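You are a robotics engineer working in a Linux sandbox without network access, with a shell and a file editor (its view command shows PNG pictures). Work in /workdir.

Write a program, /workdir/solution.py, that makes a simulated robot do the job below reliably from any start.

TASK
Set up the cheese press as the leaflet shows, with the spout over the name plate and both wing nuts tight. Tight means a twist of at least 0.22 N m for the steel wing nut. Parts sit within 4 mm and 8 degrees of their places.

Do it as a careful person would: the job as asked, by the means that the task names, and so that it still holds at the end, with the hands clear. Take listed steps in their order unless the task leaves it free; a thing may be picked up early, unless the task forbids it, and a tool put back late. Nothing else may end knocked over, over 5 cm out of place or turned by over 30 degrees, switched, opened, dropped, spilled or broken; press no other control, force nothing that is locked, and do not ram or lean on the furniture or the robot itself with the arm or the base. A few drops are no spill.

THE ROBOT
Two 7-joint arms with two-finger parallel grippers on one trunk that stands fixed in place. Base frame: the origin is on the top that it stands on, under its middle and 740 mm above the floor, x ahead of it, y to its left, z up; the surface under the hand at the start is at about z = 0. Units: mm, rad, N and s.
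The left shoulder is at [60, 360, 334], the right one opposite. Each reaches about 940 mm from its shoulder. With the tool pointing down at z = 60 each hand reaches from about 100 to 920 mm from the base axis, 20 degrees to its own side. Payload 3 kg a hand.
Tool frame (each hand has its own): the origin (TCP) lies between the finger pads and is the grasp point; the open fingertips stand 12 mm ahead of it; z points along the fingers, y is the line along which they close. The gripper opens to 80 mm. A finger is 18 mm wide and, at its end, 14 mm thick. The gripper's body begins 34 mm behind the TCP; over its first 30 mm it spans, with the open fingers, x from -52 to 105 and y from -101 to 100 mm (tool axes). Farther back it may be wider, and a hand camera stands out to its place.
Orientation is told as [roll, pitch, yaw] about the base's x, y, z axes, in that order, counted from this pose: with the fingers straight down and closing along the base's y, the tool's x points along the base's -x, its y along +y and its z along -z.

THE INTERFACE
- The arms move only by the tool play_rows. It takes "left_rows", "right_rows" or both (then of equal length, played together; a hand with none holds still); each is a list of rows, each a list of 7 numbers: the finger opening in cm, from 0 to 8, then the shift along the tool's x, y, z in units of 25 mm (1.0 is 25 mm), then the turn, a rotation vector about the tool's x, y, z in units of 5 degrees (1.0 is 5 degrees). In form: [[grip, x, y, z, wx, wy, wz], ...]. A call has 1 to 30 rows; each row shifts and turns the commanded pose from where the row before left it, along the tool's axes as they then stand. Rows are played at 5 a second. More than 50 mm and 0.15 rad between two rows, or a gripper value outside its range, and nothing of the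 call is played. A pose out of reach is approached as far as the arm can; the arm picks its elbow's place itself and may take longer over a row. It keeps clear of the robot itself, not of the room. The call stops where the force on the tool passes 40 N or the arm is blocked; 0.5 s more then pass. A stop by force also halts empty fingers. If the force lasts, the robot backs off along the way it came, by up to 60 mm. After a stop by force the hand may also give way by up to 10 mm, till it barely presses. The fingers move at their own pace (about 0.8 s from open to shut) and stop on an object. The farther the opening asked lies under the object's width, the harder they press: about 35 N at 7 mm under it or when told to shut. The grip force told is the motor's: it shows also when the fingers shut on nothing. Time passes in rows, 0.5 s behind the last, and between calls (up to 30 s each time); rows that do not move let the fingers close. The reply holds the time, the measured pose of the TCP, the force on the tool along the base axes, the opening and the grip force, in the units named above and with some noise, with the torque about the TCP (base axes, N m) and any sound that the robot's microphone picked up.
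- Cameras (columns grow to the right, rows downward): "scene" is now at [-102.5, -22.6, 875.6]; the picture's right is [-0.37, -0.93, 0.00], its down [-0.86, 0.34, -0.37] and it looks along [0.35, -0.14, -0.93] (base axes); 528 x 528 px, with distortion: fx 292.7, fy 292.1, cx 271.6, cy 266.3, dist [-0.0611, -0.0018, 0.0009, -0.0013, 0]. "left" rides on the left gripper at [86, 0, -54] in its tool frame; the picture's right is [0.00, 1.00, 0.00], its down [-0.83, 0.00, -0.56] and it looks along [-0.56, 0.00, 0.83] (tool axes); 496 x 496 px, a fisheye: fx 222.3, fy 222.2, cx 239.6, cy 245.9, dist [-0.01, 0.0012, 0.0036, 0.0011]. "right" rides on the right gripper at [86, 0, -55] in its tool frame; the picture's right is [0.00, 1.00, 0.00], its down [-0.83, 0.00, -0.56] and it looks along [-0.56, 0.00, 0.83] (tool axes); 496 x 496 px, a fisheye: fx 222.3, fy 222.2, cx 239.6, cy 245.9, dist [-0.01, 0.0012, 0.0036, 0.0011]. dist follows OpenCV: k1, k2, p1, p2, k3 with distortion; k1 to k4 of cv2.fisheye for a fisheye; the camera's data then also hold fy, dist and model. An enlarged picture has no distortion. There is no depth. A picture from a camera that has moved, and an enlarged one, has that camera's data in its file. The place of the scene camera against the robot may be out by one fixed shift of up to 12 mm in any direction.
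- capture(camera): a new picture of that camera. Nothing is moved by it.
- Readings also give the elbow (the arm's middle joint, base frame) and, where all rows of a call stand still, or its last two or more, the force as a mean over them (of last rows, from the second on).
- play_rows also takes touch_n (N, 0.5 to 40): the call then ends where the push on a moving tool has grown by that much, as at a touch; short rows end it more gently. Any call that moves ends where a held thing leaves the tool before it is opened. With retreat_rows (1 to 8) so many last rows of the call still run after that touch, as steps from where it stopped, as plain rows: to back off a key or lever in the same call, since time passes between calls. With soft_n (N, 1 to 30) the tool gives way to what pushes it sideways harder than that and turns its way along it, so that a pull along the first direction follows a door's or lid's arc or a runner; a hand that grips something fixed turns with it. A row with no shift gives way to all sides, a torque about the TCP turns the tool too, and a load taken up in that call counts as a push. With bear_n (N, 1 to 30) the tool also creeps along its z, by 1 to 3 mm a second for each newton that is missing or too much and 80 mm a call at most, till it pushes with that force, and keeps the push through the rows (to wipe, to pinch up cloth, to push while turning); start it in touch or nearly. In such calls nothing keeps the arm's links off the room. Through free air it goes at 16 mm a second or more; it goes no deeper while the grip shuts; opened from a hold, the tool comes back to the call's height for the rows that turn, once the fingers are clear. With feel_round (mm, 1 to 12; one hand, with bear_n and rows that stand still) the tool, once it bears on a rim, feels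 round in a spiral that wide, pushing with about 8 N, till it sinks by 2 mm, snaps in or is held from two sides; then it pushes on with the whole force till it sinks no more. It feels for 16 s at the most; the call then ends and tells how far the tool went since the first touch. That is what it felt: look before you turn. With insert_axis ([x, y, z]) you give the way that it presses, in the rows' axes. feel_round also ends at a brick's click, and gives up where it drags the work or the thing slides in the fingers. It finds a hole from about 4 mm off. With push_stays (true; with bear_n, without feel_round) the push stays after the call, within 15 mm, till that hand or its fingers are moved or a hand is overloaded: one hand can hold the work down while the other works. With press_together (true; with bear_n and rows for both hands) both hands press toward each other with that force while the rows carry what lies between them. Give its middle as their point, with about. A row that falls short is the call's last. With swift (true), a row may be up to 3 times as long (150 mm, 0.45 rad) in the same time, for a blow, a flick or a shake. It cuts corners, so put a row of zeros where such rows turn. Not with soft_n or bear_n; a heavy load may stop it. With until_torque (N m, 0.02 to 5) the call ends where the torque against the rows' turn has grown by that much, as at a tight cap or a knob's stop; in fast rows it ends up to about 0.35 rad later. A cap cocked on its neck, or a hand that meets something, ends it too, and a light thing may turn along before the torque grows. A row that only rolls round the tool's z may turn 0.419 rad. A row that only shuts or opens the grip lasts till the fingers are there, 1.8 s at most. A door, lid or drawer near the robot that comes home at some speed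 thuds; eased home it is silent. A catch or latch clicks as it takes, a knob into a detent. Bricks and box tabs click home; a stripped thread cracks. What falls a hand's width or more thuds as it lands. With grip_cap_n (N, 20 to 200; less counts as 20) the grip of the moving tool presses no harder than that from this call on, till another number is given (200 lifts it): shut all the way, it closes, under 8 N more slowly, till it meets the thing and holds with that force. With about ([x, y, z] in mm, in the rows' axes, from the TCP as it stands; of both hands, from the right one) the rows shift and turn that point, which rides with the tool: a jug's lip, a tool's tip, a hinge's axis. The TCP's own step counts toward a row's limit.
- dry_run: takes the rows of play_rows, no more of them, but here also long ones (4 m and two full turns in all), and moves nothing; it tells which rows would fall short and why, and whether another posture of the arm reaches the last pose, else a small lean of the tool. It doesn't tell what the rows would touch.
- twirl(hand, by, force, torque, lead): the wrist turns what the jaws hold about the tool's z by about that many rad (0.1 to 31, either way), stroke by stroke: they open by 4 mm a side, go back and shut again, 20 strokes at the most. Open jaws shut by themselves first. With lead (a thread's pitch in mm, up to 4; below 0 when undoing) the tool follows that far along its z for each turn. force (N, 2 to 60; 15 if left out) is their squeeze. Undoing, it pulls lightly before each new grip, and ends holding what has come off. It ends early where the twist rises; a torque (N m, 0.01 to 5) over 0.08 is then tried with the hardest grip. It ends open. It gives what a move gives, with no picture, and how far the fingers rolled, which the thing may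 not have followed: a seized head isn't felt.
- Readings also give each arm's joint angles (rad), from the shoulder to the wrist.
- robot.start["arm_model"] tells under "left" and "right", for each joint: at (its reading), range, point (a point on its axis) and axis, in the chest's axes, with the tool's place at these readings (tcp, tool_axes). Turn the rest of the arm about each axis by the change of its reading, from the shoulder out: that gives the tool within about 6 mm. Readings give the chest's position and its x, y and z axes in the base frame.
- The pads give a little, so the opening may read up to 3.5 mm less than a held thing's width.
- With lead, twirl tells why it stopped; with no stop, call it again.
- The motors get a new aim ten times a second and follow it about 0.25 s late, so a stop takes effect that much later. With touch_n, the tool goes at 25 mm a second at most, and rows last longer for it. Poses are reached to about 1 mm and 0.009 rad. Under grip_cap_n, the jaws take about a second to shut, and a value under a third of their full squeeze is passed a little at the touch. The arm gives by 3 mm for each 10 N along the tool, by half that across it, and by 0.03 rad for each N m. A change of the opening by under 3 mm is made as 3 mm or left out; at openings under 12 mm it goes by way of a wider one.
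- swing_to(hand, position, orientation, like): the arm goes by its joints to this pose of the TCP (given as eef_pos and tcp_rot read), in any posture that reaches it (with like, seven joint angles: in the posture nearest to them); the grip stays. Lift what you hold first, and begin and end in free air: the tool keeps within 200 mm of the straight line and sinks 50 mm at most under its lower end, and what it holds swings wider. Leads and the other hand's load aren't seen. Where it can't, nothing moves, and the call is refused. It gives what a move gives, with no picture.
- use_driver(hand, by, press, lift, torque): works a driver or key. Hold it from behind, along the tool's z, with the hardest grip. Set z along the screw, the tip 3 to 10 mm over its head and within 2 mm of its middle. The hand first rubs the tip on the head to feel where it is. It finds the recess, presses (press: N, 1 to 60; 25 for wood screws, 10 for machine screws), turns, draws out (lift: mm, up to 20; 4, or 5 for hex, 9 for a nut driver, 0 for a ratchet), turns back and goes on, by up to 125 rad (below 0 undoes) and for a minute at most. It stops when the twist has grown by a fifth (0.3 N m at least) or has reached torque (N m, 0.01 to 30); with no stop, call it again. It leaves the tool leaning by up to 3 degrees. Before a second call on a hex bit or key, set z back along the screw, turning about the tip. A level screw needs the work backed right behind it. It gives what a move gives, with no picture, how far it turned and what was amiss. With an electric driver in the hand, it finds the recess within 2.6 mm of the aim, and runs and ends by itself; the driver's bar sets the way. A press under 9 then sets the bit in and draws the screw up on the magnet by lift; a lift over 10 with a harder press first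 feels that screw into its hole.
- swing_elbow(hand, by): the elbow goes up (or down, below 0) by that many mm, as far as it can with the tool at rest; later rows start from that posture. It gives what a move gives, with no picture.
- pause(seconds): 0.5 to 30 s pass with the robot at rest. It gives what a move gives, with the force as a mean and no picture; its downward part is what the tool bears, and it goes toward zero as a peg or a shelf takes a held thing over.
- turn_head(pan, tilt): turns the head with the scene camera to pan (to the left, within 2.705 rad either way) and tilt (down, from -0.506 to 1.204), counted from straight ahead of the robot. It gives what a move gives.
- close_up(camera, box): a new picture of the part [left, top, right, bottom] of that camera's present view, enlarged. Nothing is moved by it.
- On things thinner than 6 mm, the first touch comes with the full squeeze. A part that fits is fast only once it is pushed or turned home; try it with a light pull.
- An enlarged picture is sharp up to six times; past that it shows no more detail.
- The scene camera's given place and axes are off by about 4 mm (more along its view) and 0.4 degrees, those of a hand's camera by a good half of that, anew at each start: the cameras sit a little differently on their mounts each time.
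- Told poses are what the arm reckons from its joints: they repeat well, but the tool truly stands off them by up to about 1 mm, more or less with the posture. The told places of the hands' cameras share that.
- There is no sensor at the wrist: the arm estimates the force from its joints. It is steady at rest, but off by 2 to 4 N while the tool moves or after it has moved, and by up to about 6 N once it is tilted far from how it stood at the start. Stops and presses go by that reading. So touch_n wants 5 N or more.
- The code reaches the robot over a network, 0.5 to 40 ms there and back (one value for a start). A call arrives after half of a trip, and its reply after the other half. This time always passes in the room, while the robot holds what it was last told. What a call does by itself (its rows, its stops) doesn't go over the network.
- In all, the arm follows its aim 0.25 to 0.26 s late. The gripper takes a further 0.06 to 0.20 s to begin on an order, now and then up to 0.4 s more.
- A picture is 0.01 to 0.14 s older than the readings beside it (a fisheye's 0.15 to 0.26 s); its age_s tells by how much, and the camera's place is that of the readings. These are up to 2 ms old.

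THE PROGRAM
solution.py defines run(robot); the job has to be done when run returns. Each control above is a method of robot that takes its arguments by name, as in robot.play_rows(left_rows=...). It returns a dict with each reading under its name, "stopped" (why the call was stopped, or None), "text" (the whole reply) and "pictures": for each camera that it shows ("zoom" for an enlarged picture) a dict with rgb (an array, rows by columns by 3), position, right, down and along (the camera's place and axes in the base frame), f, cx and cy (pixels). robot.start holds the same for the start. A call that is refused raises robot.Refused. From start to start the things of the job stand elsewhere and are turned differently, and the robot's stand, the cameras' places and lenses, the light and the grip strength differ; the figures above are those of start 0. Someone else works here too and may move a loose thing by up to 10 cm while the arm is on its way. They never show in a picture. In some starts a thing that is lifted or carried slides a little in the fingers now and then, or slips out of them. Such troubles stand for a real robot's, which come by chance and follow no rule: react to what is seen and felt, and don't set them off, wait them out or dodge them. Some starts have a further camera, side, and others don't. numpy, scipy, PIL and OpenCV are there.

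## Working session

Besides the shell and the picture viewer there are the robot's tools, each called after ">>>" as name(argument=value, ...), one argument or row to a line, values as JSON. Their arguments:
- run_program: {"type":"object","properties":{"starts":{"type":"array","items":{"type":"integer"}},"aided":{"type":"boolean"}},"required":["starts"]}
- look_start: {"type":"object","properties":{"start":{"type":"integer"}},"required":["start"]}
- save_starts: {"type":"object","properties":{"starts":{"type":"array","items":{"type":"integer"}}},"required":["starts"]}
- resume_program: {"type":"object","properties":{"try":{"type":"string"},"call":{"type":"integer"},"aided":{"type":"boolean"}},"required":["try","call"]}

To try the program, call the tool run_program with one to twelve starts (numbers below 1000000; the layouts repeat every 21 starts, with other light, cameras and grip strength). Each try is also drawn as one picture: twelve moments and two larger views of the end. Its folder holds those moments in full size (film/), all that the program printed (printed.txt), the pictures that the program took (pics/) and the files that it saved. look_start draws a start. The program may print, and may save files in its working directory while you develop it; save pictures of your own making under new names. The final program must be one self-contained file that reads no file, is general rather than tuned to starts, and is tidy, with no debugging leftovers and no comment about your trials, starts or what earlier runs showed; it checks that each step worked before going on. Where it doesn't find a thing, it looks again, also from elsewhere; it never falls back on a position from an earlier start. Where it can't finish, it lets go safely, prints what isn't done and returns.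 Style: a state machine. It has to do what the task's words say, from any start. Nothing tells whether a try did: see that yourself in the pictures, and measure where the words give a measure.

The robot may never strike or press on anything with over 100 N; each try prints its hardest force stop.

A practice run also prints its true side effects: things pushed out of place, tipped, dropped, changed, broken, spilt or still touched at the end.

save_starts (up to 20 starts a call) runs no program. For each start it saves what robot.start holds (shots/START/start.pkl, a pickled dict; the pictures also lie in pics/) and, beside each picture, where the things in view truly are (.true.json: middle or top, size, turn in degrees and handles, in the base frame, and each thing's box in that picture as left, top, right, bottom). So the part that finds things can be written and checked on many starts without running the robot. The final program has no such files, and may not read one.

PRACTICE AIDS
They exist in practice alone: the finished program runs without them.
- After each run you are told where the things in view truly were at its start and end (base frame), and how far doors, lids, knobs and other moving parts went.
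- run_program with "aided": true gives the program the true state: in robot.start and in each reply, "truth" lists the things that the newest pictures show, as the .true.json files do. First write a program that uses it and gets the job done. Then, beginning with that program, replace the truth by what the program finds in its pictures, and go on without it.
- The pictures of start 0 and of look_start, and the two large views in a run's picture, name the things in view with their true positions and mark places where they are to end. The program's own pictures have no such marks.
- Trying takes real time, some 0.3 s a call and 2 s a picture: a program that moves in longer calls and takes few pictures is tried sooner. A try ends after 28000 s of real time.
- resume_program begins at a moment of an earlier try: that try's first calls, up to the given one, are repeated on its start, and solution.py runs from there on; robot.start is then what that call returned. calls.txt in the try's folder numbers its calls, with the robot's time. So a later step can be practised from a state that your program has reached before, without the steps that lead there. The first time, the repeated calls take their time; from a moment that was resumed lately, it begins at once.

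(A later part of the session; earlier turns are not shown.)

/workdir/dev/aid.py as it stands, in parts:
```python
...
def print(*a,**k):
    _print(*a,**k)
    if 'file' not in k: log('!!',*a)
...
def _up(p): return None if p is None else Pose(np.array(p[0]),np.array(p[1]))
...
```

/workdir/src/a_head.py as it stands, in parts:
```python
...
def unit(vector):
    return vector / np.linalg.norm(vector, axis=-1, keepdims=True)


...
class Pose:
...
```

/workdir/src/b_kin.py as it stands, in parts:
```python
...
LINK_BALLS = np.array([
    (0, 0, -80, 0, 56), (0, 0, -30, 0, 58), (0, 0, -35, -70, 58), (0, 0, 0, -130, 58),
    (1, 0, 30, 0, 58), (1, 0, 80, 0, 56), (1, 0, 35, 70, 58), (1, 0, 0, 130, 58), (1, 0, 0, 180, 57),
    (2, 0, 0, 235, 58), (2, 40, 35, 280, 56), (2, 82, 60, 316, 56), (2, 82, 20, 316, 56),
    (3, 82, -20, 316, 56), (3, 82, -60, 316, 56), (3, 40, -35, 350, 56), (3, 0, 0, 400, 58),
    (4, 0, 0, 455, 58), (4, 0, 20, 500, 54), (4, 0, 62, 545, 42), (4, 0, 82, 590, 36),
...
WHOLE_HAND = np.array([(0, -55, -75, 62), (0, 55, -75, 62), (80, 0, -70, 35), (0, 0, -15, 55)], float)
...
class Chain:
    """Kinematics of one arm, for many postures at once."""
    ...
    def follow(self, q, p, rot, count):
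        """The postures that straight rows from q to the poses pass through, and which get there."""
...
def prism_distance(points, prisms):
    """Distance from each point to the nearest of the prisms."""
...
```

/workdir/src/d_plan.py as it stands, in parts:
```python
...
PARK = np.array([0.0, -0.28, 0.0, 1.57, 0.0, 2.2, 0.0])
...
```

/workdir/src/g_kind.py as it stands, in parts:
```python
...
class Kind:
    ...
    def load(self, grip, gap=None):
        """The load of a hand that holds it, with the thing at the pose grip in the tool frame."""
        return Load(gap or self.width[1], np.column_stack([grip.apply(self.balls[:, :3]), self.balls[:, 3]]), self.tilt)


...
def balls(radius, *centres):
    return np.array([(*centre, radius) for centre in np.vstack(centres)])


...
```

```bash
cd /workdir && cat > dev/probe.py <<'E'
import sys,re,pickle,collections; sys.path.insert(0,'/workdir')
import numpy as np, solution as S
np.set_printoptions(precision=1,suppress=True,linewidth=200)
P=pickle.load(open('/workdir/runs/033_start0/probe.pkl','rb'))
c=S.Chain('right',S.RANGES); m=S.Chain('left',S.RANGES)
mate=m.balls(S.PARK[None],S.WHOLE_HAND)[0]; mr=np.r_[S.LINK_BALLS[:,4],S.WHOLE_HAND[:,3]]
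fingers=np.vstack([S.FINGER_BALLS+(0,22.5,0,0)]*2); fingers[5:,1]*=-1
car=np.vstack([S.HAND_BALLS,fingers]); rr=np.r_[S.LINK_BALLS[:,4],car[:,3]]
D=[]
for e in P:
    t=e['text']; a,b,mid=S._up(e['a']),S._up(e['b']),S._up(e['mid'])
    mm=re.search(r'short: row ([\d, ]+).*?\(row (\d): (.*?); short by ([\d.]+) mm and ([\d.]+) rad',t)
    if not mm or mm[2]!='3': continue
    why,s=mm[3],float(mm[4]); p=b.p+S.unit(a.p-b.p)*s
    q=e['q'][None]
    for g in (mid,a,S.Pose(p,b.R)):
        path,ok=c.follow(q,g.p[None],g.R[None],14); q=path[:,-1]
    D.append(dict(k=e['k'],why=why,p=p,R=b.R,q=q[0],ok=ok[0],s=s,rot=float(mm[5])))
if __name__=='__main__':
  print(collections.Counter((d['k']%3,d['why']) for d in D))
  for g in range(3):
    for d in sorted([d for d in D if d['k']%3==g and 'would meet' in d['why']],key=lambda d:d['p'][2])[::2]:
        b=c.balls(d['q'][None],car)[0]
        dd=S.prism_distance(b,S.ROBOT_SOLIDS)-rr; dd[:9]=999; i=dd.argmin()
        M=np.linalg.norm(b[:,None]-mate,axis=2)-rr[:,None]-mr; j=M.min(1).argmin()
        O=np.linalg.norm(b[22:,None]-b[:9],axis=2)-rr[22:,None]-rr[:9]
        print(g,d['why'][-10:],d['p'].round(),'body %d ball %d'%(dd[i],i),b[i].round(),'mate %d own %d'%(M.min(),O.min()),'' if d['ok'] else 'x')
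E
python3 dev/probe.py
```

```text
Counter({(2, "the arm would meet the robot's body"): 55, (0, "the arm would meet the robot's body"): 53, (1, "the arm would meet the robot's body"): 50, (1, 'the arm would meet the other arm'): 44, (0, 'joint 4 at its end (1 is at the shoulder)'): 23, (0, 'joint 2, 4 at its end (1 is at the shoulder)'): 21, (2, 'the arm would meet the other arm'): 2, (0, 'joint 4, 7 at its end (1 is at the shoulder)'): 1})
0 bot's body [ 225. -299.   15.] body 97 ball 22 [ 209. -229.  243.] mate 428 own 79 x
0 bot's body [ 175. -161.   15.] body 33 ball 66 [ 141. -266.   50.] mate 330 own 41 
0 bot's body [ 165. -181.   15.] body 52 ball 22 [ 100. -207.  222.] mate 339 own 51 x
0 bot's body [  63. -180.   15.] body 10 ball 62 [ 46. -55.  91.] mate 302 own 10 x
0 bot's body [  79. -152.   15.] body 25 ball 44 [  77. -248.   52.] mate 244 own 68 
0 bot's body [ 237. -278.   15.] body 31 ball 51 [ 169. -343.   56.] mate 449 own 97 
0 bot's body [ 204. -210.   15.] body 62 ball 22 [ 133. -209.  224.] mate 381 own 61 x
0 bot's body [ 171. -201.   15.] body 49 ball 22 [ 109. -222.  244.] mate 332 own 44 x
0 bot's body [ 131. -184.   15.] body 46 ball 22 [  83. -209.  223.] mate 316 own 43 x
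0 bot's body [ 211. -327.   15.] body 942 ball 9 [  51. -361.  569.] mate 445 own 97 x
0 bot's body [ 259. -318.   15.] body 32 ball 57 [ 166. -330.   59.] mate 452 own 22 
0 bot's body [ 133. -167.   40.] body 39 ball 51 [ 112. -259.   81.] mate 315 own 76 
0 bot's body [ 235. -240.   40.] body 38 ball 22 [ 182. -328.  256.] mate 396 own 4 x
0 bot's body [ 108. -158.   40.] body 20 ball 66 [ 58. -26. 152.] mate 245 own 26 x
0 bot's body [ 262. -289.   40.] body 132 ball 22 [ 227. -213.  279.] mate 417 own 95 x
0 bot's body [ 246. -271.   40.] body 133 ball 23 [ 228. -220.  288.] mate 376 own 84 x
0 bot's body [ 199. -199.   40.] body 17 ball 22 [ 163. -302.  231.] mate 378 own 4 x
0 bot's body [ 289. -256.   80.] body 85 ball 22 [ 197. -260.  278.] mate 393 own 1 x
0 bot's body [ 331. -297.  130.] body 942 ball 9 [ -24. -378.  553.] mate 438 own 104 x
0 bot's body [ 274. -218.  200.] body 942 ball 9 [ -70. -466.  498.] mate 399 own 102 x
0 bot's body [ 302. -277.  200.] body 942 ball 9 [ -87. -448.  495.] mate 454 own 95 x
0 bot's body [ 116. -142.  200.] body 29 ball 26 [-38. -94. 448.] mate 219 own 53 x
0 bot's body [ 223. -170.  200.] body 142 ball 50 [ 159. -197.  272.] mate 317 own 76 x
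0 bot's body [ 191. -249.  260.] body 115 ball 76 [ 196. -274.  267.] mate 387 own 36 x
0 bot's body [ 137. -160.  260.] body 101 ball 66 [ 82. -62. 363.] mate 269 own 58 x
0 bot's body [ 208. -278.  260.] body 115 ball 71 [ 187. -258.  263.] mate 408 own 29 x
0 bot's body [ 162. -170.  260.] body 267 ball 22 [  41. -191.  501.] mate 338 own 76 x
1 bot's body [229. 295.  15.] body 35 ball 66 [138. 268.  81.] mate 47 own 397 
1 bot's body [165. 154.  15.] body 2 ball 16 [  6.  -8. 488.] mate 67 own 321 x
1 bot's body [102. 185.  15.] body 26 ball 50 [ 40. 255.  57.] mate 23 own 316 
1 bot's body [136. 148.  15.] body 6 ball 22 [ 23.  67. 210.] mate 52 own 308 
1 bot's body [193. 255.  15.] body 31 ball 57 [168. 344.  59.] mate 38 own 393 
1 bot's body [168. 180.  15.] body 36 ball 50 [131. 268.  52.] mate 62 own 361 
1 bot's body [123. 220.  15.] body 27 ball 50 [ 35. 251.  57.] mate 10 own 346 
1 bot's body [152. 168.  15.] body 18 ball 16 [ 21.  -6. 492.] mate 58 own 335 x
1 bot's body [132. 166.  15.] body 27 ball 19 [ 21.  57. 367.] mate 49 own 327 x
1 bot's body [179. 255.  15.] body 39 ball 64 [148. 284.  68.] mate 38 own 367 
1 bot's body [172. 242.  15.] body 27 ball 50 [ 79. 254.  57.] mate 35 own 361 
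1 bot's body [260. 285.  15.] body 35 ball 66 [168. 305.  81.] mate 61 own 398 
1 bot's body [228. 262.  15.] body 33 ball 57 [168. 334.  59.] mate 46 own 409 
1 bot's body [113. 188.  15.] body 38 ball 22 [ 58.  81. 222.] mate 25 own 314 
1 bot's body [198. 281.  40.] body 41 ball 64 [168. 312.  93.] mate 35 own 380 
1 bot's body [191. 249.  40.] body 43 ball 66 [172. 317. 131.] mate 25 own 354 x
1 bot's body [209. 278.  40.] body 34 ball 51 [116. 266.  81.] mate 38 own 346 x
1 bot's body [174. 272.  40.] body 39 ball 51 [ 83. 249.  81.] mate 31 own 341 
1 bot's body [204. 293.  40.] body 39 ball 62 [164. 308.  93.] mate 33 own 385 
1  other arm [185. 148.  40.] body 19 ball 26 [101. 258. 242.] mate -1 own 352 
1 bot's body [230. 253.  40.] body 39 ball 66 [136. 263. 106.] mate 53 own 376 
1 bot's body [123. 207.  40.] body 34 ball 66 [ 61. 243. 131.] mate 59 own 335 
1 bot's body [123. 180.  80.] body 45 ball 22 [ 57.  79. 287.] mate 14 own 295 
1  other arm [225. 177.  80.] body 68 ball 59 [149. 239. 186.] mate -5 own 392 
1  other arm [204. 218.  80.] body 56 ball 11 [ -16. -121.  552.] mate 11 own 339 x
1 bot's body [125. 170.  80.] body 37 ball 61 [ 74. 251. 187.] mate 18 own 351 
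1  other arm [141. 119.  80.] body 37 ball 22 [ 53.  69. 297.] mate 5 own 284 
1 bot's body [126. 233.  80.] body 48 ball 64 [112. 255. 143.] mate 42 own 326 
1  other arm [124. 110. 130.] body 24 ball 22 [ 30.  63. 345.] mate 10 own 271 
1  other arm [126. 232. 130.] body 26 ball 50 [ 41. 270. 174.] mate 8 own 296 
1  other arm [123. 185. 130.] body 54 ball 21 [ 46.  52. 390.] mate 11 own 302 
1  other arm [161. 230. 130.] body 53 ball 62 [134. 262. 183.] mate 10 own 347 
1  other arm [154. 134. 130.] body 11 ball 22 [ 24.  50. 313.] mate 7 own 267 
1  other arm [128. 214. 130.] body 18 ball 57 [126. 307. 174.] mate 23 own 352 
1 bot's body [157. 282. 130.] body 28 ball 66 [135. 316. 238.] mate 0 own 350 
1  other arm [174. 300. 200.] body 36 ball 71 [155. 323. 198.] mate 7 own 434 
1  other arm [187. 273. 200.] body 77 ball 66 [143. 329. 291.] mate 16 own 361 x
1  other arm [194. 262. 200.] body 74 ball 64 [167. 295. 253.] mate 13 own 375 
1  other arm [165. 236. 200.] body 91 ball 71 [181. 261. 198.] mate 5 own 328 
1  other arm [212. 226. 200.] body 61 ball 50 [134. 275. 244.] mate 1 own 307 
1  other arm [ 74. 155. 260.] body 1 ball 21 [-19.  20. 509.] mate 15 own 298 
1  other arm [ 78.  92. 260.] body 75 ball 66 [ 51.  61. 368.] mate 12 own 298 
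1  other arm [214. 261. 260.] body 100 ball 57 [165. 344. 297.] mate 4 own 359 
1  other arm [160. 261. 260.] body 84 ball 75 [169. 289. 256.] mate 10 own 371 
1  other arm [120. 176. 260.] body 97 ball 50 [138. 273. 288.] mate 3 own 353 
1  other arm [134. 163. 260.] body 50 ball 20 [ 32.   2. 537.] mate 14 own 311 
1  other arm [284. 288. 260.] body 126 ball 62 [221. 304. 280.] mate 16 own 382 
2 bot's body [94. 44. 15.] body -24 ball 66 [ 34. -29.  81.] mate 145 own 190 
2 bot's body [ 70. -41.  15.] body -25 ball 41 [ 68.  12. 103.] mate 225 own 123 
2 bot's body [99. 55. 15.] body -14 ball 68 [ 64. -19.  77.] mate 198 own 150 
2 bot's body [155.  10.  15.] body -18 ball 31 [ 76. -19.  99.] mate 214 own 141 x
2 bot's body [ 81. -95.  15.] body -1 ball 29 [ 66. -58. 144.] mate 215 own 66 
2 bot's body [102. -59.  15.] body -12 ball 29 [ 69. -37. 144.] mate 207 own 100 
2 bot's body [146.  14.  15.] body -18 ball 51 [  1. -40.  65.] mate 255 own 103 x
2 bot's body [ 113. -130.   15.] body 31 ball 50 [ 26. -85.  65.] mate 289 own 73 x
2 bot's body [97. 13. 15.] body -18 ball 38 [73. 25. 71.] mate 175 own 160 
2 bot's body [168.  62.  15.] body -4 ball 22 [ 48. -20. 205.] mate 111 own 229 x
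2 bot's body [97. 33. 40.] body -37 ball 40 [56. -4. 93.] mate 115 own 176 
2 bot's body [ 85. -15.  40.] body -29 ball 62 [48.  6. 93.] mate 195 own 128 
2 bot's body [131.   0.  40.] body -24 ball 66 [ 37. -16. 106.] mate 188 own 150 
2 bot's body [ 83. -24.  40.] body -29 ball 64 [47. -1. 93.] mate 204 own 127 
2 bot's body [ 94. -20.  40.] body -29 ball 40 [57. 18. 96.] mate 202 own 130 
2 bot's body [ 87. -32.  40.] body 6 ball 51 [ -1. -65.  81.] mate 254 own 97 
2 bot's body [123. -42.  40.] body -19 ball 66 [ 30. -25. 106.] mate 227 own 119 
2 bot's body [110. -31.  80.] body 4 ball 66 [ 34.  26. 146.] mate 211 own 124 x
2 bot's body [117.  15.  80.] body -11 ball 66 [ 25.  -9. 146.] mate 158 own 142 
2 bot's body [ 99.  64. 130.] body -30 ball 22 [-21. -35. 315.] mate 136 own 90 x
2 bot's body [119. 105. 200.] body -11 ball 22 [  5.   4. 385.] mate 22 own 225 
2 bot's body [ 98.  20. 200.] body -7 ball 22 [-13.  46. 410.] mate 41 own 242 
2 bot's body [ 68.  68. 200.] body -39 ball 22 [-26.  -7. 407.] mate 105 own 198 
2 bot's body [143.  67. 200.] body -17 ball 22 [ -3. -10. 373.] mate 55 own 203 
2 bot's body [102. -13. 200.] body -3 ball 66 [ -1.  25. 235.] mate 132 own 131 
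2  other arm [175. 155. 260.] body 110 ball 21 [ 61.  38. 508.] mate 15 own 316 
2 bot's body [ 76.   4. 260.] body -5 ball 42 [ -4.  -1. 316.] mate 167 own 168 
2 bot's body [ 72.  72. 260.] body -3 ball 22 [-11. -20. 465.] mate 96 own 143 
2 bot's body [128.   0. 260.] body -10 ball 21 [-41. -35. 492.] mate 118 own 153 x
```

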